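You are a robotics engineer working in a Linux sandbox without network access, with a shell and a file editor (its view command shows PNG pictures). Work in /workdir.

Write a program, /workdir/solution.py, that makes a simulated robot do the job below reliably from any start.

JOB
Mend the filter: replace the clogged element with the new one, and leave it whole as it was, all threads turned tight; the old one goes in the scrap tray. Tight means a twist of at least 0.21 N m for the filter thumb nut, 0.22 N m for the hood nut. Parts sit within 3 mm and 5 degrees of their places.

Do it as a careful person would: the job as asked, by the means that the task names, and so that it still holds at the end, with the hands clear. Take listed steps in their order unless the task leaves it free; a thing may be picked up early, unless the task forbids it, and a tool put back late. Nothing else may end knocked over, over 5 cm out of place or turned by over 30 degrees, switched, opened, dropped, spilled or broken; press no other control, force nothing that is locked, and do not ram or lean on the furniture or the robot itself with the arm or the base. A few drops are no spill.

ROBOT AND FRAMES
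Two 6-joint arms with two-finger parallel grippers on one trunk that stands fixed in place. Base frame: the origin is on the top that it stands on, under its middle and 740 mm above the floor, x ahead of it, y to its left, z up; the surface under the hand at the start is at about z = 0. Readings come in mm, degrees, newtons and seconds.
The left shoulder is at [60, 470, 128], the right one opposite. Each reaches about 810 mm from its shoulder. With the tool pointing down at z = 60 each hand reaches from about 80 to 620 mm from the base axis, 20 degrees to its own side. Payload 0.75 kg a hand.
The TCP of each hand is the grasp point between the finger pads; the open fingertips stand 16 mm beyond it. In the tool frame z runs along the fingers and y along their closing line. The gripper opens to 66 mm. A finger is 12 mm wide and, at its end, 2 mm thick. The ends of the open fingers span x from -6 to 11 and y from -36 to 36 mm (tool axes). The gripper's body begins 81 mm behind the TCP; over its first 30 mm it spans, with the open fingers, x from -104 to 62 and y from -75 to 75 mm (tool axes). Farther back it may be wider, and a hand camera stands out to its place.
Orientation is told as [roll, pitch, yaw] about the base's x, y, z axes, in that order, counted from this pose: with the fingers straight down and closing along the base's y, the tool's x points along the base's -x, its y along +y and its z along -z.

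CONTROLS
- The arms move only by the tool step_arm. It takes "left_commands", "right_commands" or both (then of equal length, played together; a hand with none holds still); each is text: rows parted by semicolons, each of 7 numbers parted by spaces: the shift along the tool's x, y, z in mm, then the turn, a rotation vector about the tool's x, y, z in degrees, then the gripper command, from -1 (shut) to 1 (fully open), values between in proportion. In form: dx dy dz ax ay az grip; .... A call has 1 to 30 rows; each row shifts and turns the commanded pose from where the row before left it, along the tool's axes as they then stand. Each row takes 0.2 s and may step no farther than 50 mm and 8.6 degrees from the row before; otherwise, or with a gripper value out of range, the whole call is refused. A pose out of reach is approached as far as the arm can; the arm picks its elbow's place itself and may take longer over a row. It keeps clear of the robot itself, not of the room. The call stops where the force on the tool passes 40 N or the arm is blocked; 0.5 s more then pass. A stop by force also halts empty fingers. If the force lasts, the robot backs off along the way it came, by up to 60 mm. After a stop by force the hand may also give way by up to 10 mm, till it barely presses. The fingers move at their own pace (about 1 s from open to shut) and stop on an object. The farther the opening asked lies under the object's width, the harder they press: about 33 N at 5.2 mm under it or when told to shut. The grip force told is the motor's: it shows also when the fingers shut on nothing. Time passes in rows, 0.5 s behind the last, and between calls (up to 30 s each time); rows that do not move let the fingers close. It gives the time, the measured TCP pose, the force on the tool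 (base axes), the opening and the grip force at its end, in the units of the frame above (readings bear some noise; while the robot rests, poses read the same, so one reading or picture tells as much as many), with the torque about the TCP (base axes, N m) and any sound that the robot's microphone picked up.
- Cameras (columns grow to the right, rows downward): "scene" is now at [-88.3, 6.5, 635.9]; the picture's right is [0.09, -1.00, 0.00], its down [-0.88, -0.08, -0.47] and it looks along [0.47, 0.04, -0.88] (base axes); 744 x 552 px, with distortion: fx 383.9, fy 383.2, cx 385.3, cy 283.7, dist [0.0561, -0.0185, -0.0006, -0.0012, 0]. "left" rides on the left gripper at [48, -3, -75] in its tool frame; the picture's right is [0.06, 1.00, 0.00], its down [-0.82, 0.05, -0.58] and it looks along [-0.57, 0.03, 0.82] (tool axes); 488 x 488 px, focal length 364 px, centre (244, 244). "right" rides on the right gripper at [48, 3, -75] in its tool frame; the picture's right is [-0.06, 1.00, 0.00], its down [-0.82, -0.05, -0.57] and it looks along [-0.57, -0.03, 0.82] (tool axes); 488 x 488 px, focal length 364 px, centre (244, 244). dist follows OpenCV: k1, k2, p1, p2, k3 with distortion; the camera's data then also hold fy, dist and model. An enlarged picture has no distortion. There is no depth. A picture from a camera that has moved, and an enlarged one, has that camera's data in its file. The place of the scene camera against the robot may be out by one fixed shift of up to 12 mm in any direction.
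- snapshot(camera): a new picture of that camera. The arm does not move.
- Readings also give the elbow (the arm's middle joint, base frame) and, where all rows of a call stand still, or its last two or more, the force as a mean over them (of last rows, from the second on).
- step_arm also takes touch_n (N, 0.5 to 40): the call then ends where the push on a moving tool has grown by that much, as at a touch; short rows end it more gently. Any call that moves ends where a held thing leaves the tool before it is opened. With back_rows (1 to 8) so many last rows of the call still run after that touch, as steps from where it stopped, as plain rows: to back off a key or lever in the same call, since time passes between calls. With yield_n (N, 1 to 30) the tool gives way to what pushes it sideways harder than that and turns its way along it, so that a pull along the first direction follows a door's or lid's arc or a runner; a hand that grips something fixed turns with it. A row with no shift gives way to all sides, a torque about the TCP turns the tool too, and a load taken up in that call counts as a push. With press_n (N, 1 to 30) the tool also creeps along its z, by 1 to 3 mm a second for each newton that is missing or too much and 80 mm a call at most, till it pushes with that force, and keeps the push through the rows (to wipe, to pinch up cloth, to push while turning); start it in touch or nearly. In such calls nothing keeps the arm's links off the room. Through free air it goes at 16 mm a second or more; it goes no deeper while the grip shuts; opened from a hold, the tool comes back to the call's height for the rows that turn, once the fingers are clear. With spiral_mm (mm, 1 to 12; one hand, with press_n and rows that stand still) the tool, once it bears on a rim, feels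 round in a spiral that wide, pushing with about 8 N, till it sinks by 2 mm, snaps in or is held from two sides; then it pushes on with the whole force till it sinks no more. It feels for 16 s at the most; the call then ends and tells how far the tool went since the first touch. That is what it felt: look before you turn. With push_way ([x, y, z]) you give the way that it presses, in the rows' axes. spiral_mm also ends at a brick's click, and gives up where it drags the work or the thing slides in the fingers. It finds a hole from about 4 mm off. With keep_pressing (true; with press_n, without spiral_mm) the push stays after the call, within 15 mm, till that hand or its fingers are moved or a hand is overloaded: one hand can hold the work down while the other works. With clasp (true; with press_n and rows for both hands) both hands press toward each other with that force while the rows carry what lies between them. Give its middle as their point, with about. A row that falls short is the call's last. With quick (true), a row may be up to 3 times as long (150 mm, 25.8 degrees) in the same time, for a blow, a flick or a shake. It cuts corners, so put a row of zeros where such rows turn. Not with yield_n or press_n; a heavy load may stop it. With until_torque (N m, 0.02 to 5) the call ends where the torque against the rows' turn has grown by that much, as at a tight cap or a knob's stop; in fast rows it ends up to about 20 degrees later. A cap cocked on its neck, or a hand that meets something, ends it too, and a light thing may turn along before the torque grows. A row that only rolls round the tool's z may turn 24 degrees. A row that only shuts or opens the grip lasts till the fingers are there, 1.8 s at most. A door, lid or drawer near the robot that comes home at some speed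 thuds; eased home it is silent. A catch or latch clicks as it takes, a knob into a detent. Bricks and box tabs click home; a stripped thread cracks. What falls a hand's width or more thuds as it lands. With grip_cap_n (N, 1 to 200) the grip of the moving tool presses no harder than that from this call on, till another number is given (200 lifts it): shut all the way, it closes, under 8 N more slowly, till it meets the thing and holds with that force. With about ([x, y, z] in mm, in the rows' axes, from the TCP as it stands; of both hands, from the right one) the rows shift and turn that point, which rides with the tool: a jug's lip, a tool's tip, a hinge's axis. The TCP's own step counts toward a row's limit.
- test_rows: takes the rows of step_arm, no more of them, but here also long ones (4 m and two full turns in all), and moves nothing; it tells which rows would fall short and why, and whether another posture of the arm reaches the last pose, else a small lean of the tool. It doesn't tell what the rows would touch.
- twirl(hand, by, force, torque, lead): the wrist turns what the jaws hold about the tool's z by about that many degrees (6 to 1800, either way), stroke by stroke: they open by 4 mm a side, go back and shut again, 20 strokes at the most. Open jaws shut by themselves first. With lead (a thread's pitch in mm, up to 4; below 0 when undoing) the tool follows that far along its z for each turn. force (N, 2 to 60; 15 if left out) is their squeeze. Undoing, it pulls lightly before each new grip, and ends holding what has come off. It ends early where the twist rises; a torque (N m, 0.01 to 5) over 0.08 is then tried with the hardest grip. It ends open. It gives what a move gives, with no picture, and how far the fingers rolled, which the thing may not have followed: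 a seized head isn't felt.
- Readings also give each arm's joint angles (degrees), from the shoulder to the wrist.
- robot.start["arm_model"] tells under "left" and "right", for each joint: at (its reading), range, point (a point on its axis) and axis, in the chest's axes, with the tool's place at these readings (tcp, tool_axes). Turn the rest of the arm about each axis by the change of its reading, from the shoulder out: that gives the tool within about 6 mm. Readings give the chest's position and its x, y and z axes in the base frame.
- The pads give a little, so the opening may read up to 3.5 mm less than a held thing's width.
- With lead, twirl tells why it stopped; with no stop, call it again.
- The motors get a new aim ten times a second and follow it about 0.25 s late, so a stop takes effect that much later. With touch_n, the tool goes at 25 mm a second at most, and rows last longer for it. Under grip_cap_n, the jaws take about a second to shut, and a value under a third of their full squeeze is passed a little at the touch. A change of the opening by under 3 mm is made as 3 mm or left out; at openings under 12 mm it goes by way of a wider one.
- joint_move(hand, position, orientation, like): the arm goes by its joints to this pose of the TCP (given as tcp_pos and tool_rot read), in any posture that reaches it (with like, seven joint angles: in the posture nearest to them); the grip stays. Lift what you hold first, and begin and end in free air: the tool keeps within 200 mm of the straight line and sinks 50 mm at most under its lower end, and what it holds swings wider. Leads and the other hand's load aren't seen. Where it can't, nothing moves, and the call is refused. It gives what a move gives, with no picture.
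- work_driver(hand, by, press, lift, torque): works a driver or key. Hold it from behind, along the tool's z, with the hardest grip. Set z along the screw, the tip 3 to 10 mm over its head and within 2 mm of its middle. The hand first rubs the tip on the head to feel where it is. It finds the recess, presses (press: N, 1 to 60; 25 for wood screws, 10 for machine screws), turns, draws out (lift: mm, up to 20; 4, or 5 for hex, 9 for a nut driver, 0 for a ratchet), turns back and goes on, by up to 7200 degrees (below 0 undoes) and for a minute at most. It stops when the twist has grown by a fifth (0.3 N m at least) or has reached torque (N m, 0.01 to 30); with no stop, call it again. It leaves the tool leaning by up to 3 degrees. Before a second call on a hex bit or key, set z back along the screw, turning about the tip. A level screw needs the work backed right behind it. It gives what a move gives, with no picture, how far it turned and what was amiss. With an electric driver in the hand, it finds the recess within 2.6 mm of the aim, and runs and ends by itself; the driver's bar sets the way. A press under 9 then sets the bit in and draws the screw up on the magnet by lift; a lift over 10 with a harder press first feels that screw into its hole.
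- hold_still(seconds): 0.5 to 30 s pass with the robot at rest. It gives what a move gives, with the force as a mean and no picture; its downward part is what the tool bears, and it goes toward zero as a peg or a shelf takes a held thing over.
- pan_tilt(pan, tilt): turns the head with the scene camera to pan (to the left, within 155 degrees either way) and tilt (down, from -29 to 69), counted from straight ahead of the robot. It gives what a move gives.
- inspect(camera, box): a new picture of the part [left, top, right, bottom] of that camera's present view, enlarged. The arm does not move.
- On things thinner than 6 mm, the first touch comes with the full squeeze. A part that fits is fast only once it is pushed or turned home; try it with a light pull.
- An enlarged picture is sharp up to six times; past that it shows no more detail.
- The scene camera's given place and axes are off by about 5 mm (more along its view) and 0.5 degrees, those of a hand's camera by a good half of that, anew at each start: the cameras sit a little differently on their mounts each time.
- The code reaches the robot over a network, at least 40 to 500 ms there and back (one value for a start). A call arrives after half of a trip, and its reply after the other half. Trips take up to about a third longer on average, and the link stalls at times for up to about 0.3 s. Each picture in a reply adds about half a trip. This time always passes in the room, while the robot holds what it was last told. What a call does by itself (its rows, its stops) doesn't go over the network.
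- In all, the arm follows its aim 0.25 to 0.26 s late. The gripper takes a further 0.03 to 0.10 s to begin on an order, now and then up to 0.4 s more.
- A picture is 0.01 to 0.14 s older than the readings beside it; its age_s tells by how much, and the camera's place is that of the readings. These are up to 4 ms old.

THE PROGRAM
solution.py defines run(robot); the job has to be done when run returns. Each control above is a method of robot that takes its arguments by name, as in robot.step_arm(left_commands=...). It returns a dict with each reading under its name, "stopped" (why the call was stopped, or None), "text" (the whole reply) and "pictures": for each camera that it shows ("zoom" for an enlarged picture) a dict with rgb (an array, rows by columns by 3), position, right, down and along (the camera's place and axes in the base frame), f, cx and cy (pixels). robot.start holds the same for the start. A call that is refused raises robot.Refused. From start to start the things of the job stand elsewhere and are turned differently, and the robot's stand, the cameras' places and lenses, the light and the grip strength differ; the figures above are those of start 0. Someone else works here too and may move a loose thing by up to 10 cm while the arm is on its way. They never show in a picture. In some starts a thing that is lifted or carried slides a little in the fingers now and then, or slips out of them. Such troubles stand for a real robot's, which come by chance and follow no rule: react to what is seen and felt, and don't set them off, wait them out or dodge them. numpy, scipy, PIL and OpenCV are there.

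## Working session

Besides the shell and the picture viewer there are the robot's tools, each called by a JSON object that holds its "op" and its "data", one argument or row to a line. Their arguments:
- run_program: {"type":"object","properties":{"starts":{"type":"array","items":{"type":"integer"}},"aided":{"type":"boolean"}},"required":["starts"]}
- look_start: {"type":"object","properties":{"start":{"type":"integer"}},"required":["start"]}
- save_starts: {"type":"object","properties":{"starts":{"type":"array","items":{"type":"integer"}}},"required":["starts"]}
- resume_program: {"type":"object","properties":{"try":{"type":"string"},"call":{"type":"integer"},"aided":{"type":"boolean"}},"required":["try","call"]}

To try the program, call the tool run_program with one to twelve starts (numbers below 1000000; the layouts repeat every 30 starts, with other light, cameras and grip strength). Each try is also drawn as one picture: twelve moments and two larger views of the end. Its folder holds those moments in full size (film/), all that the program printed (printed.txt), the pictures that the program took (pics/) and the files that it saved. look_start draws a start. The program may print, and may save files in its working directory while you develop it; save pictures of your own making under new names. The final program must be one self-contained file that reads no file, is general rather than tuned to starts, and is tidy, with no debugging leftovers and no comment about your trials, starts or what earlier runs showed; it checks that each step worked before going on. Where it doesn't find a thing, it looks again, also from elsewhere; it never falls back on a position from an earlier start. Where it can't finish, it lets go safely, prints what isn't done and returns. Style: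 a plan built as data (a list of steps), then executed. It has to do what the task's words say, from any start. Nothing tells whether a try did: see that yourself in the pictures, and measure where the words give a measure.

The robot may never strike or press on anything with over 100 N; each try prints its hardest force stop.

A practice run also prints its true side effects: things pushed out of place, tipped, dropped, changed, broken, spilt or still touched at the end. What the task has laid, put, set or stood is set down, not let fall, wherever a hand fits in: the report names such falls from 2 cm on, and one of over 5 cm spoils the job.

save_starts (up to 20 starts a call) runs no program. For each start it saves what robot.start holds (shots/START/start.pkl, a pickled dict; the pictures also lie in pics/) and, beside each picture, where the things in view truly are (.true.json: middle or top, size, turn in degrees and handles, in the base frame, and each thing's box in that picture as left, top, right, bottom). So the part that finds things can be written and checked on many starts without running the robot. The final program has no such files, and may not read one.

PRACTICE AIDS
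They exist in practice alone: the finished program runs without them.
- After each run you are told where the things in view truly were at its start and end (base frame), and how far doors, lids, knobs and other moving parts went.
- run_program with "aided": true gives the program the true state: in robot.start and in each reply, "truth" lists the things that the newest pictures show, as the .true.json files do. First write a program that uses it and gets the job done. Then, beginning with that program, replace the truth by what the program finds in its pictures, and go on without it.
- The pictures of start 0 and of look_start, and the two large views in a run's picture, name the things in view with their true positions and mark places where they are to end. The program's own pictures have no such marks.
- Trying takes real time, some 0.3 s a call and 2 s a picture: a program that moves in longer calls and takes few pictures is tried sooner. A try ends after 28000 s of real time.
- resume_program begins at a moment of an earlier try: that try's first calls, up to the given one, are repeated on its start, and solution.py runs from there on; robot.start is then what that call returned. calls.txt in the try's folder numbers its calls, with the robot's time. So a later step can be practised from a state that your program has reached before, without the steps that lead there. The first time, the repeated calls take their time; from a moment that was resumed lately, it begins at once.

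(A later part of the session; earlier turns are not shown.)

```bash
cd /workdir && sed -n "/^\[609\]/,/^\[633\]/p" runs/029_start29/log.txt | cut -c1-150 | tail -5;  grep -h "MOVED" runs/029*/log.txt | cut -c1-130; sed -n "/== set_aside hood nut/,/== set_aside filter hood/p;/== put_on filter hood/,/== put_on hood nut/p;/== tighten hood/,/== with/p" runs/029_start28/log.txt | cut -c1-120
```

```text
[609]      heard: thud
[609] PRINT Trouble: the left arm was stopped (stopped in row 10 (left hand): the held thing left the tool; the commanded pose is now the measured one
[609]     true [120.0, 47.0] z22.0 tilt 0 yaw 21.0
[618]   tray 1.00 [264.1 305.6] true [269.0, 298.0] z0.0 tilt 0 yaw -92.0
[633]   on table scene [0.95, 0.87, 0.83, 0.83, 0.34, 0.31, 0.3, 0.29, 0.29] {'filter thumb nut': [-3.0, 80.0, 0.0], 'filter hood': [468.0, 609.0, 0.0
[399]     !! MOVED baffle disc [284.0, -497.0, 5.0] -> [352.0, -554.0, 5.0] tilt 0
[380]     !! MOVED new element [177.0, -83.0, 23.0] -> [91.0, -115.0, 23.0] tilt 0
[622]     !! MOVED filter thumb nut [275.0, -205.0, 7.0] -> [277.0, -200.0, 7.0] tilt 0
[366]     !! MOVED new element [357.0, -164.0, 23.0] -> [292.0, -163.0, 23.0] tilt 0
[500]     !! MOVED clamp disc [328.0, -270.0, 5.0] -> [330.0, -356.0, 5.0] tilt 0
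[39] == set_aside hood nut t 82.7
[43]   cal left 0.78 [-1.4 -1.3  0.5] [-0.8 -0.7  0.7  1.   1.5  0.1  5.  15.3  0.9]
[43]   top hood nut [0.8] z 150.9 true [270.0, 0.0] z150.0 tilt 0 yaw -90.0
[53]   grasp left w 34.3 miss [ 0.2 -1.1 -0.2]
[56]   feel True F [-9.5 24.7 -7.2] tw -0.01 tool [270.   16.9 174.4]
[65]   grasp left w 33.9 miss [-0.8 -0.7  3.3]
[68]   feel True F [-6.9 20.6 -8. ] tw 0.02 tool [270.   15.6 171.7]
[73]   grasp left w 33.9 miss [-0.7 -0.5 -0.3]
[76]   feel True F [-1.   0.9 -0.1] tw 0.01 tool [270.2  15.7 176. ]
[86]   grasp left w 33.9 miss [ 0.  -1.1 -0.5]
[89]   feel True F [-10.6  23.9  -7.5] tw 0.08 tool [270.3  16.4 177.4]
[98]   grasp left w 34.3 miss [-0.1 -1.3  0.8]
[101]   feel True F [-8.8 22.2 -8.2] tw 0.01 tool [270.   16.7 176.7]
[108]   grasp left w 34.3 miss [-1.2 -0.5  1.6]
[111]   feel True F [-9.1 23.2 -9.3] tw 0.08 tool [270.2  15.1 176.5]
[116]   grasp left w 34.6 miss [ 0.7 -1.3  0.7]
[121]   feel False F [-9.7 21.8 -8.8] tw 0.02 tool [269.6  17.  189.1]
[124]   load [0.89] slid [-1.1 -0.1 -0.7] [-0.3  0.4  0. ] w 34.6 at [268.9  13.6 173.9] true [271.0, -3.0] z173.0 tilt 
[128]   load [0.85] slid [-1.2 -0.1 -0.6] [-0.5  0.2  0. ] w 34.6 at [335.2 181.5  55.6] true [336.0, 163.0] z54.0 tilt 
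[134]   feel True F [-0.3  0.  17.2] tw 0.05 load [334.7 179.3   1.1]
[138]   part [0.81] [334.2 179.1   1.3] true [335.0, 160.0] z0.0 tilt 0 yaw 150.0
[139] == set_aside filter hood t 250.8
[727] == put_on filter hood t 1311.0
[732]   part [0.83] [474.2 594.4   2.4] true [477.0, 576.0] z0.0 tilt 0 yaw -5.0
[736]   part [0.79] [473.9 594.5   2.6] true [477.0, 576.0] z0.0 tilt 0 yaw -5.0
[740]   grasp left w 26.9 miss [ 0.1  0.2 -0.8]
[744]   load [0.79] slid [-1.  -0.   0.2] [-0.3  0.9  0. ] w 26.9 at [473.3 593.7  22.8] true [476.0, 575.0] z20.0 tilt 
[751]   load [0.86] slid [-1.1 -0.   0.3] [-0.3  0.8  0. ] w 26.9 at [269.4  14.6 167.4] true [267.0, -2.0] z166.0 tilt 
[751]   cal left 0.00 [0. 0. 0.] [-1.  -0.7  0.8  1.1  1.5  0.2  6.6 15.8  1.9]
[773]   feel True F [ 3.2 -7.  18.7] tw 0.03 load [271.9  10.6  46.3]
[777]   load [0.85] slid [-1.  -0.   0.2] [-0.3  1.8  0. ] w 26.9 at [272.   18.5  55.3] true [269.0, 0.0] z54.0 tilt 1 
[777]   cal left 0.65 [-2.3 -0.8 -0.4] [-0.8 -0.8  0.8  1.2  1.4  0.3  6.  15.5  1.5]
[784]   feel True F [-2.7  2.4 19.2] tw -0.05 load [272.2  15.3  35.6]
[789]   load [0.85] slid [-0.9 -0.   0.2] [-0.3  2.5  0. ] w 26.9 at [272.8  15.9  49. ] true [272.0, -2.0] z48.0 tilt 1
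[789]   cal left 0.74 [-0.7 -0.3 -0.3] [-0.8 -0.8  0.9  1.2  1.4  0.3  5.5 15.3  1.1]
[799]   feel True F [ 2.8 -8.8  0.1] tw 0.03 load [273.7  10.1  46.7]
[804]   load [0.84] slid [-0.7  0.   0.3] [-0.2  5.6  0. ] w 26.6 at [266.7  23.4  57. ] true [267.0, 4.0] z54.0 tilt 3 
[804]   cal left 0.75 [ 0.  -0.1  0.1] [-0.8 -0.8  0.8  1.2  1.4  0.3  5.4 15.1  1.1]
[819]   feel True F [ 1.6  1.2 17.7] tw 0.01 load [272.5  15.3  20.7]
[823]   cal left 0.68 [ 0.4 -0.2 -0.2] [-0.8 -0.8  0.8  1.2  1.4  0.3  5.6 15.   0.6]
[823]   top filter hood [0.75] z 20.2 true [269.0, 0.0] z20.0 tilt 0 yaw -82.0
[823] == put_on hood nut t 1435.0
[869] == tighten hood nut t 1506.0
[873]   cal left 0.68 [-1.8  0.4  0.3] [-0.9 -0.8  1.   1.2  1.4  0.3  6.8 15.6  1.6]
[873]   top hood nut [0.81] z 156.2 true [270.0, 0.0] z156.0 tilt 0 yaw -46.0
[882]   grasp left w 33.9 miss [-0.  -0.5  0.9]
[896]   grasp left w 34.3 miss [ 0.   1.1 -0. ]
[910]   grasp left w 33.9 miss [ 0.  -0.1  0.4]
[928]   grasp left w 34.3 miss [-0.1 -1.1  2.6]
[943]   grasp left w 34.6 miss [-0.2  0.1  0.1]
[953]   grasp left w 33.9 miss [-0.  -0.1 -0.5]
[962]   grasp left w 34.6 miss [-0.3 -1.5  0.1]
[968]   draw_up 0.41 of (np.float64(0.4109518765629564),) q6 -105
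[974]   cal left 0.70 [ 0.7  0.6 -0.1] [-0.9 -0.8  1.   1.2  1.4  0.3  7.5 16.2  1.6]
[974]   top hood nut [0.92] z 150.5 true [270.0, 0.0] z150.0 tilt 0 yaw 122.0
[974] == withdraw None t 1723.4
```

```bash
cd /workdir/dev && wc -l src/*.py && cat src/1_geometry.py src/2_parts.py
```

```text
   92 src/1_geometry.py
   99 src/2_parts.py
  268 src/3_vision.py
  342 src/4_arm.py
  240 src/5_bench.py
  510 src/6_job.py
 1551 total
"""Mend the mist filter: take it apart, swap the clogged element for the new one, build it up again.

Lengths are in mm, angles in degrees, forces in N. Poses are 4 x 4 matrices; a part's frame lies
in the middle of its underside, with z along its axis.
"""
from dataclasses import dataclass
from functools import cached_property
from itertools import product

import cv2
import numpy as np
from numpy.linalg import inv, norm
from scipy.spatial import ConvexHull
from scipy.spatial.transform import Rotation


class Trouble(Exception):
    """A step did not work out."""


# ---------------------------------------------------------------- geometry

UP, STILL = np.array([0.0, 0.0, 1.0]), np.zeros(3)
FINGERS_DOWN = np.diag([-1.0, 1.0, -1.0])


def pose(place=(0, 0, 0), axes=np.eye(3)):
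    matrix = np.eye(4)
    matrix[:3, :3], matrix[:3, 3] = axes, place
    return matrix


def standing(place, heading=0.0):
    return pose(place, spin(2, heading))


def spin(axis, degrees):
    """Rotation matrix about axis 0, 1 or 2."""
    c, s = np.cos(np.radians(degrees)), np.sin(np.radians(degrees))
    i, j = (axis + 1) % 3, (axis + 2) % 3
    matrix = np.eye(3)
    matrix[i, i], matrix[i, j], matrix[j, i], matrix[j, j] = c, -s, s, c
    return matrix


def turned(vector):
    return Rotation.from_rotvec(vector, degrees=True).as_matrix()


def turn_of(axes):
    return Rotation.from_matrix(axes).as_rotvec(degrees=True)


def carried(frame, points):
    """Points given in a frame, told in that frame's parent."""
    return np.asarray(points, float) @ frame[:3, :3].T + frame[:3, 3]


def shifted(frame, by):
    return pose(frame[:3, 3] + by, frame[:3, :3])


def nudged(frame, change):
    """The frame shifted by change[:3] and turned about its origin by change[3:], in the parent's axes."""
    return pose(frame[:3, 3] + change[:3], turned(change[3:6]) @ frame[:3, :3])


def squared(frame, toward):
    """The frame spun about its own z till its y points as nearly as it can that way."""
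    x = np.cross(toward, frame[:3, 2])
    x /= norm(x)
    return pose(frame[:3, 3], np.c_[x, np.cross(frame[:3, 2], x), frame[:3, 2]])


def tilt_of(frame):
    return np.degrees(np.arccos(np.clip(frame[2, 2], -1, 1)))


def bearing(vector):
    return np.degrees(np.arctan2(vector[1], vector[0]))


def tool_axes(heading, lean=0.0):
    """Fingers down, the camera looking toward the heading, the fingertips leaning that way too."""
    return spin(2, heading) @ spin(1, -lean) @ FINGERS_DOWN


def between(start, end, share):
    turn = turn_of(end[:3, :3] @ start[:3, :3].T)
    return nudged(start, share * np.r_[end[:3, 3] - start[:3, 3], turn])


# ---------------------------------------------------------------- the things of the job

@dataclass(frozen=True)
class Shape:
    """A thing as a pile of round tiers (radius, from z, to z) and a convex block."""
    name: str
    tiers: tuple = ()
    block: tuple = ()           # the block's corners
    rings: tuple = ()           # further round edges that it shows: (radius, z)
    lines: tuple = ()           # straight edges that it shows: (from, to)
    clear: tuple = ()           # tiers of clear plastic

    @cached_property
    def hull(self):
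        """Points on its outside."""
        rim = np.array([spin(2, angle)[:, 0] for angle in range(0, 360, 30)])
        rims = [rim * radius + z * UP for radius, *ends in self.tiers + self.clear for z in ends]
        return np.vstack(rims + [np.reshape(self.block, (-1, 3))])

    @cached_property
    def faces(self):
        return ConvexHull(self.block).equations

    @property
    def height(self):
        return self.hull[:, 2].max()

    @property
    def middle(self):
        """The height round which its tiers show."""
        return np.mean(np.array(self.tiers)[:, 1:])

    @property
    def radius(self):
        return norm(self.hull[:, :2], axis=1).max()

    def gaps(self, points):
        """How far points, given in its own frame, lie outside it."""
        out, z = norm(points[:, :2], axis=1), points[:, 2]
        gaps = [(points @ self.faces[:, :3].T + self.faces[:, 3]).max(1)] if self.block else []
        for radius, foot, top in self.tiers + self.clear:
            beyond = np.stack([out - radius, np.maximum(foot - z, z - top)])
            gaps.append(norm(np.maximum(beyond, 0), axis=0) + np.minimum(beyond.max(0), 0))
        return np.min(gaps, 0)


@dataclass(frozen=True)
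class Part(Shape):
    """A part of the filter, and how it is handled."""
    seat: float = 0.0           # height of its underside in the whole filter
    width: float = 0.0          # where the fingers take it
    tips: float = 0.0           # height of the fingertips then, over its underside
    leans: tuple = (0,)         # of the hand that puts it on or takes it off
    weight: float = 0.3
    warm: bool = False          # whether it is yellow or brown
    pitch: float = 0.0          # a nut's thread
    tight: float = 0.0          # and the twist that it needs, in N m

    def grip(self, lean):
        """The tool's pose in the part's frame."""
        axes = tool_axes(0, lean)
        return pose(self.tips * UP - axes @ [0.7 if self.pitch else 2, 0, TIP], axes)


def rectangle(x, y, z):
    return ((x, y, z), (-x, y, z), (-x, -y, z), (x, -y, z))


def outline(corners):
    return tuple(zip(corners, corners[1:] + corners[:1]))


TIP = 16.5                      # the fingertips' reach beyond the TCP
ROD_TOP = 157.0
SPIGOT_TOP = 35.0               # the boss on the base that centres the element
TRAY_FLOOR = 4.0

BASE = Shape("filter base", ((40, 6, 20), (32.1, 20, 28), (11.7, 28, 34.7), (4, 34.7, 116.6), (2.9, 116.6, 156)),
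             block=rectangle(50, 65, 0) + rectangle(50, 65, 10), lines=outline(rectangle(49.8, 65, 6)))
TRAY = Shape("scrap tray", block=rectangle(70, 55, 0) + rectangle(70, 55, 30))
LEAFLET = Shape("leaflet", block=tuple((x, y, z) for x, z in ((0, 0), (153, 265), (193, 0)) for y in (-210, 210)))
POLE = Shape("camera pole", ((48, 0, 12),), block=rectangle(32, 32, 0) + tuple((x - 140, y, z) for x, y, z in rectangle(32, 32, 600)))
PLINTH = Shape("foot of an arm", ((105, 0, 25), (75, 25, 150)))

ELEMENT = dict(tiers=((25, 0.4, 3), (24.4, 3, 41.4), (25, 41.4, 44.5)), rings=((12.65, 44.2),),
               seat=28, width=50, tips=34, leans=(28, 35, 42))
OLD_ELEMENT = Part("clogged element", warm=True, **ELEMENT)
NEW_ELEMENT = Part("new element", **ELEMENT)
BAFFLE = Part("baffle disc", ((27, 0.4, 8.5),), rings=((4.6, 8.3),), seat=73, width=54, tips=2.5, warm=True)
CHARCOAL = Part("charcoal cartridge", ((23, 0.4, 19.6),), rings=((4.6, 19.3),), seat=82, width=46, tips=6)
CLAMP = Part("clamp disc", ((20, 0.4, 8.6),), rings=((4.7, 8.4),), seat=102, width=40, tips=2.5)
THUMB_NUT = Part("filter thumb nut", ((8, 0, 3.3), (13.8, 3.3, 13.6)), rings=((5.2, 13.6),),
                 seat=111, width=28, tips=4, warm=True, pitch=1.25, tight=0.21)
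HOOD = Part("filter hood", ((37.5, 110.5, 115), (13.9, 115, 130)), rings=((4.3, 130),), clear=((37.5, 0, 110.5),),
            seat=20, width=28, tips=118.5, leans=(20, 28), weight=1.0)
HOOD_NUT = Part("hood nut", ((9, 0, 7), (17.6, 7, 18.2), (16, 18.2, 20)), seat=150, width=36, tips=6, pitch=1.0, tight=0.22)
AS_FOUND = (OLD_ELEMENT, BAFFLE, CHARCOAL, CLAMP, THUMB_NUT, HOOD, HOOD_NUT)
```

```bash
cd /workdir/dev && cat src/3_vision.py
```

```text
# ---------------------------------------------------------------- seeing

class View:
    """A picture with its camera. The mask tells which pixels show the room, not the fingers."""

    def __init__(self, picture, frame=None):
        self.picture, self.rgb = picture, np.asarray(picture["rgb"], np.float32)
        self.frame = camera_frame(picture) if frame is None else frame
        self.focal = np.array([picture["f"], picture.get("fy", picture["f"])], float)
        self.centre = np.array([picture["cx"], picture["cy"]], float) - 0.5
        self.distortion = np.array(picture.get("dist", np.zeros(5)), float)
        self.smooth = cv2.GaussianBlur(self.rgb, (0, 0), 0.7)
        self.mask = np.zeros(self.rgb.shape[:2], np.uint8)
        self.mask[3:-3, 3:-3] = 1
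        self.slopes = {}

    def project(self, points, frame=None):
        frame = self.frame if frame is None else frame
        local = (points - frame[:3, 3]) @ frame[:3, :3]
        flat = local[..., :2] / np.maximum(local[..., 2:], 1.0)
        if self.distortion.any():
            square = np.minimum((flat ** 2).sum(-1, keepdims=True), 3.0)
            flat = flat * (1 + square * (self.distortion[0] + square * self.distortion[1]))
        return flat * self.focal + self.centre

    def ground(self, pixels, height=0.0):
        """The points at this height that the pixels show."""
        matrix = np.array([[self.focal[0], 0, self.centre[0]], [0, self.focal[1], self.centre[1]], [0, 0, 1]])
        flat = cv2.undistortPoints(np.reshape(pixels, (-1, 1, 2)).astype(float), matrix, self.distortion)[:, 0]
        rays = np.c_[flat, np.ones(len(flat))] @ self.frame[:3, :3].T
        return self.frame[:3, 3] + rays * (height - self.frame[2, 3]) / np.minimum(rays[:, 2:], -0.05)

    def across(self, points, tangents):
        """Pixels of edge points, and the unit vectors across the edge there."""
        pixels = self.project(points)
        along = self.project(points + 0.1 * tangents) - pixels
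        along /= norm(along, axis=-1, keepdims=True) + 1e-12
        return pixels, np.stack([-along[..., 1], along[..., 0]], -1)

    def cells(self, pixels):
        rows, columns = self.mask.shape
        whole = np.rint(pixels).astype(int)
        return np.clip(whole[..., 1], 0, rows - 1), np.clip(whole[..., 0], 0, columns - 1)

    def shows(self, pixels):
        return self.mask[self.cells(pixels)] > 0

    def scale_at(self, point):
        """Pixels a millimetre."""
        return self.focal[0] / max((point - self.frame[:3, 3]) @ self.frame[:3, 2], 20.0)

    def slope(self, blur):
        """Per pixel: strength of the edge times (cos, sin) of twice its normal's angle."""
        if blur not in self.slopes:
            image = cv2.GaussianBlur(np.log(self.rgb + 25), (0, 0), blur)
            dx, dy = (cv2.Sobel(image, -1, *order) * blur / 8 for order in ((1, 0), (0, 1)))
            field = np.stack([(dx * dx - dy * dy).mean(2), 2 * (dx * dy).mean(2)], -1)
            size = norm(field, axis=2, keepdims=True) + 1e-12
            self.slopes[blur] = field / size * np.minimum(np.sqrt(size) / 0.05, 1) * self.mask[..., None]
        return self.slopes[blur]

    def nearest_edges(self, pixels, normals, reach):
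        """How far along each normal the picture's edge lies, and whether there is one."""
        steps = np.arange(-np.ceil(reach) - 1, np.ceil(reach) + 1.1, 0.5)
        sideways = normals[:, ::-1] * [1, -1]
        profile = 0
        for aside in (-1.2, 0, 1.2):
            spots = ((pixels + aside * sideways)[:, None] + normals[:, None] * steps[:, None]).astype(np.float32)
            profile = profile + cv2.remap(self.smooth, spots, None, cv2.INTER_LINEAR, borderMode=cv2.BORDER_REPLICATE) / 3
        jump = norm(profile[:, 2:] - profile[:, :-2], axis=2)
        before, here, after = jump[:, :-2], jump[:, 1:-1], jump[:, 2:]
        contrast = here / (profile[:, 2:-2].mean(2) + 25)
        merit = np.minimum(contrast, 0.2) * ((here >= before) & (here > after)) * np.exp(-(steps[2:-2] / reach) ** 2)
        best = np.arange(len(pixels)), merit.argmax(1)
        fine = (before - after)[best] / np.minimum((before + after - 2 * here)[best], -1e-6)
        return steps[2:-2][best[1]] + np.clip(fine, -1, 1) / 4, (merit[best] > 0) & (contrast[best] > 0.04)


def camera_frame(picture):
    left, _, right = np.linalg.svd(np.array([picture["right"], picture["down"], picture["along"]], float).T)
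    return pose(picture["position"], left @ right)


def edge_points(shape, eye, gap):
    """Points on a shape's edges and outline as seen from the eye, about gap apart, and their tangents."""
    points, tangents = [], []
    lines, rings = list(shape.lines), list(shape.rings)
    for radius, foot, top in shape.tiers:
        rings += [(radius, foot), (radius, top)] if top - foot > 2 else [(radius, top)]
        if top - foot > 4:
            half = np.degrees(np.arccos(min(radius / max(norm(eye[:2]), 1e-6), 1.0)))
            for side in (-half, half):
                rim = spin(2, bearing(eye) + side)[:, 0] * radius
                lines.append((rim + foot * UP, rim + top * UP))
    for radius, z in rings:
        angle = np.linspace(0, 2 * np.pi, max(int(2 * np.pi * radius / gap), 12), endpoint=False)
        points.append(np.stack([radius * np.cos(angle), radius * np.sin(angle), z + 0 * angle], 1))
        tangents.append(np.stack([-np.sin(angle), np.cos(angle), 0 * angle], 1))
    for start, end in lines:
        way = np.subtract(end, start)
        shares = np.linspace(0, 1, max(int(norm(way) / gap), 2) + 2)[1:-1, None]
        points.append(start + shares * way)
        tangents.append(np.tile(way / norm(way), (len(shares), 1)))
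    return np.vstack(points), np.vstack(tangents)


def hidden(points, eye, things):
    """Which points lie behind or within one of the things, each a (shape, frame)."""
    covered = np.zeros(len(points), bool)
    for shape, frame in things:
        back = inv(frame)
        start = carried(back, eye)
        rays = carried(back, points) - start + 1e-9
        square, dot = (rays[:, :2] ** 2).sum(1), rays[:, :2] @ start[:2]
        for radius, foot, top in shape.tiers:
            root = dot ** 2 - square * (start[:2] @ start[:2] - (radius - 0.3) ** 2)
            half = np.sqrt(np.maximum(root, 0))
            ends = (np.array([[foot - 0.01], [top - 0.2]]) - start[2]) / rays[:, 2]
            enter = np.maximum(np.maximum((-dot - half) / square, ends.min(0)), 0)
            leave = np.minimum(np.minimum((-dot + half) / square, ends.max(0)), 1)
            covered |= (root > 0) & (enter < leave - 0.002)
    return covered


def visible_edges(view, things, others=(), gap=2.5):
    """The edge points of the things that neither they nor the others hide, with their tangents."""
    eye = view.frame[:3, 3]
    points, tangents = [], []
    for shape, frame in things:
        own, along = edge_points(shape, carried(inv(frame), eye), gap)
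        points.append(carried(frame, own))
        tangents.append(along @ frame[:3, :3].T)
    points, tangents = np.vstack(points), np.vstack(tangents)
    seen = ~hidden(points, eye, list(things) + list(others))
    return points[seen], tangents[seen]


def best_shift(view, points, tangents, shifts, grid):
    """Of the shifts, which lie grid apart, the one that lays the edges best on the picture's."""
    middle = shifts.mean(0)
    if not len(points):
        return middle
    _, normals = view.across(points + middle, tangents)
    doubled = np.stack([normals[:, 0] ** 2 - normals[:, 1] ** 2, 2 * normals[:, 0] * normals[:, 1]], -1)
    blur = max(round(0.6 * grid * view.scale_at(points.mean(0) + middle) * 2) / 2, 1.0)
    cells = view.cells(view.project(points + shifts[:, None]))
    counted = np.maximum(view.mask[cells].sum(1), 0.6 * len(points))
    scores = (view.slope(blur)[cells] * doubled).sum((1, 2)) / counted
    return shifts[scores.argmax()]


def lattice(reach, grid):
    """Shifts up to reach = (x, y, z) either way."""
    steps = [np.arange(-(r // grid), r // grid + 1) * grid for r in reach]
    return np.stack(np.meshgrid(*steps), -1).reshape(-1, 3).astype(float)


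@dataclass
class Match:
    """Edge points of a model and the lines in a picture on which they were found."""
    view: View
    points: np.ndarray
    spots: np.ndarray
    normals: np.ndarray
    sought: int

    def misses(self, move=np.eye(4), camera=None):
        return ((self.view.project(carried(move, self.points), camera) - self.spots) * self.normals).sum(1)

    def share(self, move=np.eye(4), camera=None):
        """How many of the edge points sought lie on an edge of the picture."""
        slack = max(0.25 * self.view.scale_at(self.points.mean(0)), 0.9) if len(self.points) else 0
        return np.sum(np.abs(self.misses(move, camera)) < slack) / max(self.sought, 40)


def match_edges(view, points, tangents, reach):
    pixels, normals = view.across(points, tangents)
    shown = view.shows(pixels)
    if not shown.any():
        return Match(view, points[:0], pixels[:0], normals[:0], 0)
    points, pixels, normals = points[shown], pixels[shown], normals[shown]
    off, found = view.nearest_edges(pixels, normals, reach)
    return Match(view, points[found], (pixels + normals * off[:, None])[found], normals[found], len(points))


def solve(misses, start, doubt, noise, expected=0.0):
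    """Robust fit of values to misses, in pixels, which count less beyond noise.

    The values are expected with the covariance `doubt`. Gives them and their new covariance.
    """
    values, known = np.array(start, float), inv(doubt)
    for _ in range(4):
        now = misses(values)
        slopes = np.stack([(misses(values + step) - now) * 1e3 for step in np.eye(len(values)) * 1e-3], 1)
        weights = 1 / (1 + (now / noise) ** 2) / (3 * noise) ** 2
        doubt = inv(slopes.T * weights @ slopes + known)
        values -= doubt @ (slopes.T * weights @ now + known @ (values - expected))
    return values, doubt


def spread(*sizes):
    """Covariance of independent values of these likely sizes."""
    return np.diag(np.square(np.hstack(sizes)))


def guesses(doubt, count):
    """No change, and then changes of the sizes that the doubt allows."""
    return np.random.default_rng(0).multivariate_normal(np.zeros(len(doubt)), doubt, count) * (np.arange(count) > 0)[:, None]


def locate(view, things, reach, leeway, others=(), grid=1.5):
    """Search within reach = (x, y, z) of where the things are thought to be, and fit them as one, within the leeway.

    Gives the move and the share of their edges that the picture bears out.
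    """
    shape, frame = things[0]
    pivot = pose(carried(frame, UP * shape.height / 2))

    def move(change):
        return nudged(pivot, change) @ inv(pivot)

    def edges(change, gap):
        return visible_edges(view, [(shape, move(change) @ frame) for shape, frame in things], others, gap)

    best = np.eye(4), 0.0
    for change in guesses(spread(leeway), 8):
        change[:3] += best_shift(view, *edges(change, 3.5), lattice(reach, grid), grid)
        expected = np.r_[change[:3] * np.sign(reach), STILL]
        for near in (4, 3, 2, 1.5, 1.5):
            match, undo = match_edges(view, *edges(change, 2.5), near), inv(move(change))
            change, _ = solve(lambda x: match.misses(move(x) @ undo), change, spread(leeway), near / 4, expected)
        best = max(best, (move(change), match.share(move(change) @ undo)), key=lambda result: result[1])
        if best[1] > 0.85:
            break
    return best


def finger_corners(width, side):
    """In the tool frame: the tip's far and near inner corners, its near outer one, and points up two edges."""
    corners = np.array([(-1.95, 0, 16.5), (7.65, 0.1, 16.5), (7.65, 1.95, 16.5), (12.7, 12.7, -8), (-22.5, 5.7, -40)])
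    return (corners + [0, width / 2, 0]) * [1, side, 1]


def mask_fingers(view, tool, width):
    for side in (1, -1):
        far, near, outer, back, inner = finger_corners(width, side)
        outline = [far, near, outer, outer + 2.2 * (back - outer), (0, side * (width / 2 + 30), -55), far + 1.4 * (inner - far)]
        polygon = np.rint(view.project(carried(tool, outline))).astype(np.int32)
        cv2.fillPoly(view.mask, [polygon], 0)
        cv2.polylines(view.mask, [polygon], True, 0, 7)


def camera_on_tool(picture, given, width):
    """Where a hand camera truly sits on its tool, found from the fingers in its picture."""
    view, edges = View(picture, given), []
    for side in (1, -1):
        far, near, outer, back, inner = finger_corners(width, side)
        edges += [(near, far), (outer, back), (far, inner)]
    points, tangents = edge_points(Shape("fingers", lines=tuple(edges)), UP, 1.2)
    start = np.r_[-best_shift(view, points, tangents, lattice((10, 10, 10), 1.0), 1.0), STILL]
    change = start
    for reach in (5, 3, 2, 1.5):
        view.frame = nudged(given, change)
        match = match_edges(view, points, tangents, reach)
        change, _ = solve(lambda x: match.misses(camera=nudged(given, x)), change, spread([3] * 3, [0.25] * 3), reach / 4)
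    return nudged(given, change), match.share(camera=nudged(given, change))
```

```bash
cd /workdir/dev && cat src/4_arm.py
```

```text
# ---------------------------------------------------------------- the arms

UPPER_ARM, FOREARM, HAND, ELBOW_CRANK = 305.85, 300.0, 199.7, 11.23
FLANGE = spin(1, 90)
LOWEST = np.array([-170, -95, 30, -170, 15, -168])          # joint angles that moves keep within
HIGHEST = np.array([170, 66, 170, 170, 122, 168])
STIFFNESS = np.array([1.3, 2.3, 3.2, 0.4, 1.3, 0.15])       # N m a degree
FINE = np.array([0.11, 0.11, 0.15, 0.28, 0.28, 1.0])        # degrees that move the tool by about 1 mm
FULL_OPENING = 66.0
GAIN = 0.8
LAG = 5.5                                                   # so far behind its command, the tool has met something


class Arm:
    """One arm, moved in joint angles with its sag and friction made up for.

    A joint rests anywhere within a band round its command. `way` tells for each joint at which
    end of the band (-1 to 1) it is being pulled, and `aim` where the command is reckoned to stand.
    `errors`, six joint offsets and a shift, lead from the readings to the true pose.
    """

    def __init__(self, robot, side):
        self.robot, self.side = robot, side
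        self.mirror = 1 if side == "right" else -1
        self.shoulder = np.array([60.0, -470.0 * self.mirror, 128.0])
        self.errors, self.doubt = np.zeros(9), spread([0.7, 0.7, 0.7, 1.7, 1.7, 1.7], [12, 12, 5])
        self.way, self.slack = np.zeros(6), np.ones(6)
        self.opening = FULL_OPENING
        self.held, self.grip, self.lean = None, pose(), 0       # the part in the fingers; the tool's pose in its frame
        self.read(robot.start)
        self.given_mount = inv(self.forward(self.joints)) @ camera_frame(robot.start["pictures"][side])
        self.mount = self.given_mount
        self.resync()

    # kinematics

    def links(self, joints):
        """Points on and directions of the six axes, and the tool's pose."""
        waist = spin(2, self.mirror * joints[0])
        elbow = self.shoulder + waist @ spin(1, joints[1] + ELBOW_CRANK)[:, 2] * UPPER_ARM
        forearm = waist @ spin(1, joints[1] + joints[2] - 90)
        wrist = elbow + forearm[:, 0] * FOREARM
        rolled = forearm @ spin(0, self.mirror * joints[3])
        hand = rolled @ spin(1, joints[4])
        tool = pose(wrist + hand[:, 0] * HAND, hand @ spin(0, self.mirror * joints[5]) @ FLANGE)
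        axes = [self.mirror * UP, waist[:, 1], waist[:, 1], self.mirror * forearm[:, 0], rolled[:, 1], self.mirror * hand[:, 0]]
        return np.array([self.shoulder, self.shoulder, elbow, wrist, wrist, wrist]), np.array(axes), tool

    def forward(self, joints):
        return self.links(joints)[2]

    def inverse(self, tool):
        wrist = tool[:3, 3] - tool[:3, 2] * HAND - self.shoulder
        bend = np.arccos(np.clip((wrist @ wrist - UPPER_ARM ** 2 - FOREARM ** 2) / (2 * UPPER_ARM * FOREARM), -1, 1))
        slant = np.arctan2(norm(wrist[:2]), wrist[2]) - np.arctan2(FOREARM * np.sin(bend), UPPER_ARM + FOREARM * np.cos(bend))
        bend, slant = np.degrees([bend, slant])
        rest = (spin(2, bearing(wrist)) @ spin(1, slant + bend - 90)).T @ tool[:3, :3] @ FLANGE.T
        return np.array([self.mirror * bearing(wrist), slant - ELBOW_CRANK, bend + ELBOW_CRANK,
                         self.mirror * bearing([-rest[2, 0], rest[1, 0]]), tilt_of(rest[::-1, ::-1]),
                         self.mirror * bearing([rest[0, 2], rest[0, 1]])])

    def tool_at(self, joints, errors=None):
        errors = self.errors if errors is None else errors
        return shifted(self.forward(joints + errors[:6]), errors[6:9])

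    def joints_for(self, tool):
        return self.inverse(shifted(tool, -self.errors[6:])) - self.errors[:6]

    def spare(self, tool):
        """By about how far the pose lies within the arm's reach."""
        joints = self.joints_for(tool)
        return np.min(np.minimum(joints - LOWEST, HIGHEST - joints) * [6, 6, 1.1, 3.5, 3.5, 3.5])

    def reaches(self, tool):
        return self.spare(tool) > 0

    def check_reach(self, tool):
        if self.spare(tool) < -6:
            raise Trouble(f"the {self.side} arm does not reach")

    def heading_to(self, place):
        return bearing(np.asarray(place)[:2] - self.shoulder[:2])

    def aimed_at(self, target, distance, heading, lean):
        """The tool's pose from which its camera looks at the target."""
        camera = pose(axes=tool_axes(heading, lean)) @ self.mount
        return pose(target - carried(camera, distance * UP), tool_axes(heading, lean))

    @property
    def tool(self):
        return self.tool_at(self.joints)

    @property
    def load(self):
        """The frame of the held part."""
        return self.tool @ inv(self.grip)

    def grips(self, part):
        return self.opening == 0 and -5 < self.width - part.width < 2

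    @property
    def twist(self):
        """The torque against a clockwise turn of the hand."""
        return -self.torque @ self.tool[:3, 2]

    # sag and friction

    def give(self, joints, force):
        """How far the command has to lead each joint for the tool to push with this force."""
        points, axes, tool = self.links(joints)
        return np.cross(axes, tool[:3, 3] - points) @ force / 1000 / STIFFNESS

    def band(self, joints):
        """The middle and the half width of each joint's band."""
        points, _, tool = self.links(joints)
        out = [norm(p[:2] - self.shoulder[:2]) / 1000 for p in (points[2], points[3], tool[:3, 3])]
        moment = 8.8 * out[0] * np.sign(joints[1] + ELBOW_CRANK) + 8.8 * out[1] + 2.6 * out[2]
        middle = np.array([0, -0.19 * moment, -0.4, 0, 0, 0]) + self.give(joints, (self.held.weight if self.held else 0) * UP)
        return middle, self.slack * [0.23, 0.58 + 0.08 * moment, 0.46, 0.2, 0.25, 0.2]

    def lead(self, joints, way):
        middle, half = self.band(joints)
        return middle + way * half

    def strain(self):
        """How far the command stands from the middle of each band, by the motors' torques in free air."""
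        points, axes, _ = self.links(self.joints)
        torques = np.r_[np.cross(axes[:3], points[3] - points[:3]) @ self.force / 1000, axes[3:] @ self.torque]
        return ([0, 0.8, 0, 0, 0, 0] - torques) / STIFFNESS

    def resync(self):
        """Work out the standing command anew, after the robot has changed it."""
        self.way = np.clip(self.strain() / self.band(self.joints)[1], -1, 1)
        self.aim = self.joints + self.lead(self.joints, 0) + self.strain()

    def learn(self, moving):
        """Correct the reckoning in free air. Joints that have just been moving rest at the end of their band."""
        middle, half = self.band(self.joints)
        error = self.joints + middle + self.strain() - self.aim
        self.aim = self.aim + error * (0.3 if np.abs(error).max() < 2 else 1)
        self.slack = np.clip(self.slack * (1 + 0.08 * moving * (self.strain() * self.way / half - 1)), 0.5, 1.6)

    # talking to the robot

    def read(self, reply):
        place, angles = reply[self.side + "_tcp_pos"], reply[self.side + "_tool_rot"]
        self.joints = self.inverse(pose(place, Rotation.from_euler("xyz", angles, degrees=True).as_matrix() @ FINGERS_DOWN))
        self.force = np.array(reply[self.side + "_ft_force"], float)
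        self.torque = np.array(reply[self.side + "_wrist_torque"], float)
        self.width = reply[self.side + "_gripper_width"]
        self.stopped = reply["stopped"]

    def play(self, rows, **options):
        """Run rows of (shift, turn, opening). Tells whether they all ran."""
        for first in range(0, len(rows), 30):
            text = "; ".join(" ".join(f"{v:.4f}" for v in (*shift, *turn, 2 * opening / FULL_OPENING - 1))
                             for shift, turn, opening in rows[first:first + 30])
            self.read(self.robot.step_arm(**{self.side + "_commands": text}, **options))
            if self.stopped:
                self.resync()
                return False
        return True

    def rows_to(self, aims):
        """Rows that take the command through these joint angles."""
        rows, last = [], self.forward(self.aim)
        for self.aim in aims:
            start, end = last, self.forward(self.aim)
            step = inv(start) @ end
            count = int(max(norm(step[:3, 3]) / 48, norm(turn_of(step[:3, :3])) / 8.4)) + 1
            for k in range(count):
                here = between(start, end, (k + 1) / count)
                step, last = inv(last) @ here, here
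                rows.append((step[:3, 3], turn_of(step[:3, :3]), self.opening))
        return rows

    def rows_to_relax(self):
        """Rows that put the command in the middle of the bands, where the arm neither pushes nor creeps."""
        self.way = np.zeros(6)
        return self.rows_to([self.joints + self.lead(self.joints, self.way)])

    def rows_to_grip(self, opening):
        self.opening = float(np.clip(opening, 0, FULL_OPENING))
        return [(STILL, STILL, self.opening)] * 3

    def rows_to_roll(self, degrees, pace=23.0):
        """Rows that turn the hand about its own axis, clockwise as seen from the wrist."""
        count = int(abs(degrees) / pace) + 1
        self.aim = self.aim + np.eye(6)[5] * self.mirror * degrees
        return [(STILL, UP * degrees / count, self.opening)] * count

    def wait(self, seconds):
        self.read(self.robot.hold_still(seconds=seconds))
        self.resync()

    def relax(self):
        self.play(self.rows_to_relax())

    def shut(self):
        self.play(self.rows_to_grip(0))

    def release(self, opening=FULL_OPENING, roll=0.0):
        rows = self.rows_to_relax() + self.rows_to_grip(self.opening)[:2] + self.rows_to_grip(opening)
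        self.play(rows + (self.rows_to_roll(roll) if roll else []))

    def follow(self, path, **options):
        """Lead the joints through the path, taking up their slack first. Tells whether all rows ran."""
        aims, last = [], self.joints
        for k, joints in enumerate(path):
            ahead = path[min(k + 2, len(path) - 1)] - last
            self.way = np.where(np.abs(ahead) > 0.3 * FINE, np.sign(ahead), self.way)
            if k == 0:
                aims.append(last + self.lead(last, 0.8 * self.way))
            aims.append(joints + self.lead(joints, self.way))
            last = joints
        return self.play(self.rows_to(aims), **options)

    def travel(self, path):
        """Follow the path through free air."""
        before = self.joints
        if not self.follow(path):
            raise Trouble(f"the {self.side} arm was stopped ({self.stopped})")
        self.learn((self.joints - before) * self.way > 0.5)

    def sweep(self, corners, pace):
        """Joint angles along the way by the joints through these poses, about pace a row at most."""
        path, last = [], self.joints
        for joints in map(self.joints_for, corners):
            length = np.abs((joints - last) * [8, 8, 8, 5, 5, 4]).max()
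            if length > 1:
                path += [last + (joints - last) * share for share in eased(length, pace)]
            last = joints
        return path or [last]

    def line(self, goal, pace):
        """Joint angles along the straight way to the goal, pace a row at most, eased at both ends."""
        start = self.tool
        length = max(norm(goal[:3, 3] - start[:3, 3]), 2 * norm(turn_of(goal[:3, :3] @ start[:3, :3].T)))
        return [self.joints_for(between(start, goal, share)) for share in eased(length, pace)]

    def miss(self, goal):
        """The shift and the turn that lead from the tool to the goal."""
        tool = self.tool
        return np.r_[goal[:3, 3] - tool[:3, 3], turn_of(goal[:3, :3] @ tool[:3, :3].T)]

    def close_in(self, goal, within=(0.7, 1.2)):
        """Creep up on a near goal, to within so much (sideways, up or down).

        The shoulder has by far the most slack, so the other joints make up for its small misses.
        A joint that turns round takes up less than its slack, so as not to overshoot.
        """
        unit = np.array([within[0], within[0], within[1], within[0], within[0], 3.0])
        for _ in range(8):
            before, miss = self.joints, self.miss(goal) / unit
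            if np.abs(miss).max() < 1:
                break
            points, axes, tool = self.links(before + self.errors[:6])
            effect = np.c_[np.radians(np.cross(axes, tool[:3, 3] - points)), axes].T / unit[:, None]
            steps = [np.linalg.lstsq(effect * used, miss, rcond=None)[0] for used in ([1, 0, 1, 1, 1, 1], [1] * 6)]
            step = steps[int(np.abs(miss - effect @ steps[0]).max() > 0.7)]
            step[norm(effect, axis=0) * np.abs(step) < 0.3] = 0
            turning = (step != 0) & (np.sign(step) != self.way)
            self.way = np.where(turning, np.sign(step), self.way)
            if not self.play(self.rows_to([GAIN * step + np.where(turning, before + self.lead(before, 0.8 * self.way), self.aim)])):
                raise Trouble(f"the {self.side} arm was stopped ({self.stopped})")
            self.learn((self.joints - before) * self.way > 0.4 * FINE)

    def go(self, goal, pace=8.0, within=(0.7, 1.2)):
        """Go straight to the goal through free air."""
        self.check_reach(goal)
        if np.abs(self.miss(goal)).max() > 4:
            self.travel(self.line(goal, pace))
        self.close_in(goal, within)

    def settle(self, goal, pace):
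        """Go to the goal and make sure that the arm doesn't creep on."""
        for _ in range(3):
            self.go(goal, pace)
            self.relax()
            if np.abs(self.miss(goal)[:3]).max() < 1.8:
                return

    def feel(self, goal, pace=5.0, start=None):
        """Go toward the goal by short steps till something holds the tool back. Tells whether it does."""
        start = self.tool if start is None else start
        way = goal[:3, 3] - start[:3, 3]
        length, gone, last = norm(way), 0.0, self.joints
        while gone < length:
            behind = gone - (self.tool[:3, 3] - start[:3, 3]) @ way / length
            if behind > LAG or behind > 2.5 and -self.force @ way / length > 22:
                return True
            gone = min(gone + max(pace - max(behind, 0), 2), length)
            joints = self.joints_for(between(start, goal, gone / length))
            self.way = np.where(np.abs(joints - last) > 0.2 * FINE, np.sign(joints - last), self.way)
            if not self.play(self.rows_to([q + self.lead(q, self.way) for q in ((last + joints) / 2, joints)])):
                return True
            last = joints
        return self.miss(goal)[:3] @ way / length > LAG

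    def look(self):
        picture = self.robot.snapshot(camera=self.side)["pictures"][self.side]
        self.joints = self.inverse(camera_frame(picture) @ inv(self.given_mount))
        view = View(picture, self.tool @ self.mount)
        mask_fingers(view, self.tool, self.width)
        return view

    def calibrate(self, view, things, others, reach, least):
        """Correct the arm's errors by a fresh picture of things whose place is known.

        Gives the share of their edges that the picture bears out; under `least` nothing changes.
        """
        def camera(x):
            return nudged(self.tool_at(self.joints, x) @ self.mount, x[9:])

        expected, doubt = np.r_[self.errors, np.zeros(6)], spread([0.05] * 6, [0.6] * 3, [0.3] * 3, [0.15] * 3)
        doubt[:9, :9] += self.doubt
        fits = []
        for values in expected + guesses(doubt, 4 + reach // 3):
            view.frame = camera(values)
            values[6:9] -= best_shift(view, *visible_edges(view, things, others, 3.5), lattice((reach, reach, 0), 1.5), 1.5)
            for near in (8, 5, 3, 2, 1.5, 1.5):
                view.frame = camera(values)
                match = match_edges(view, *visible_edges(view, things, others), near)
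                values, left = solve(lambda x: match.misses(camera=camera(x)), values, doubt, near / 4, expected)
            fits.append((match.share(camera=camera(values)), values, left))
        share, values, left = max(fits, key=lambda fit: fit[0])
        if share >= least:
            self.errors, self.doubt = values[:9], left[:9, :9]
        view.frame = camera(values if share >= least else expected)
        return share


def eased(length, pace):
    """Shares of a way, one a row, starting and ending gently."""
    rising, step = [], min(1.5, pace)
    while 2 * sum(rising) < length:
        rising.append(step)
        step = min(2 * step, pace)
    steps = np.array(rising + rising[::-1] if length > 1.5 else [1.0])
    return np.cumsum(steps) / steps.sum()
```

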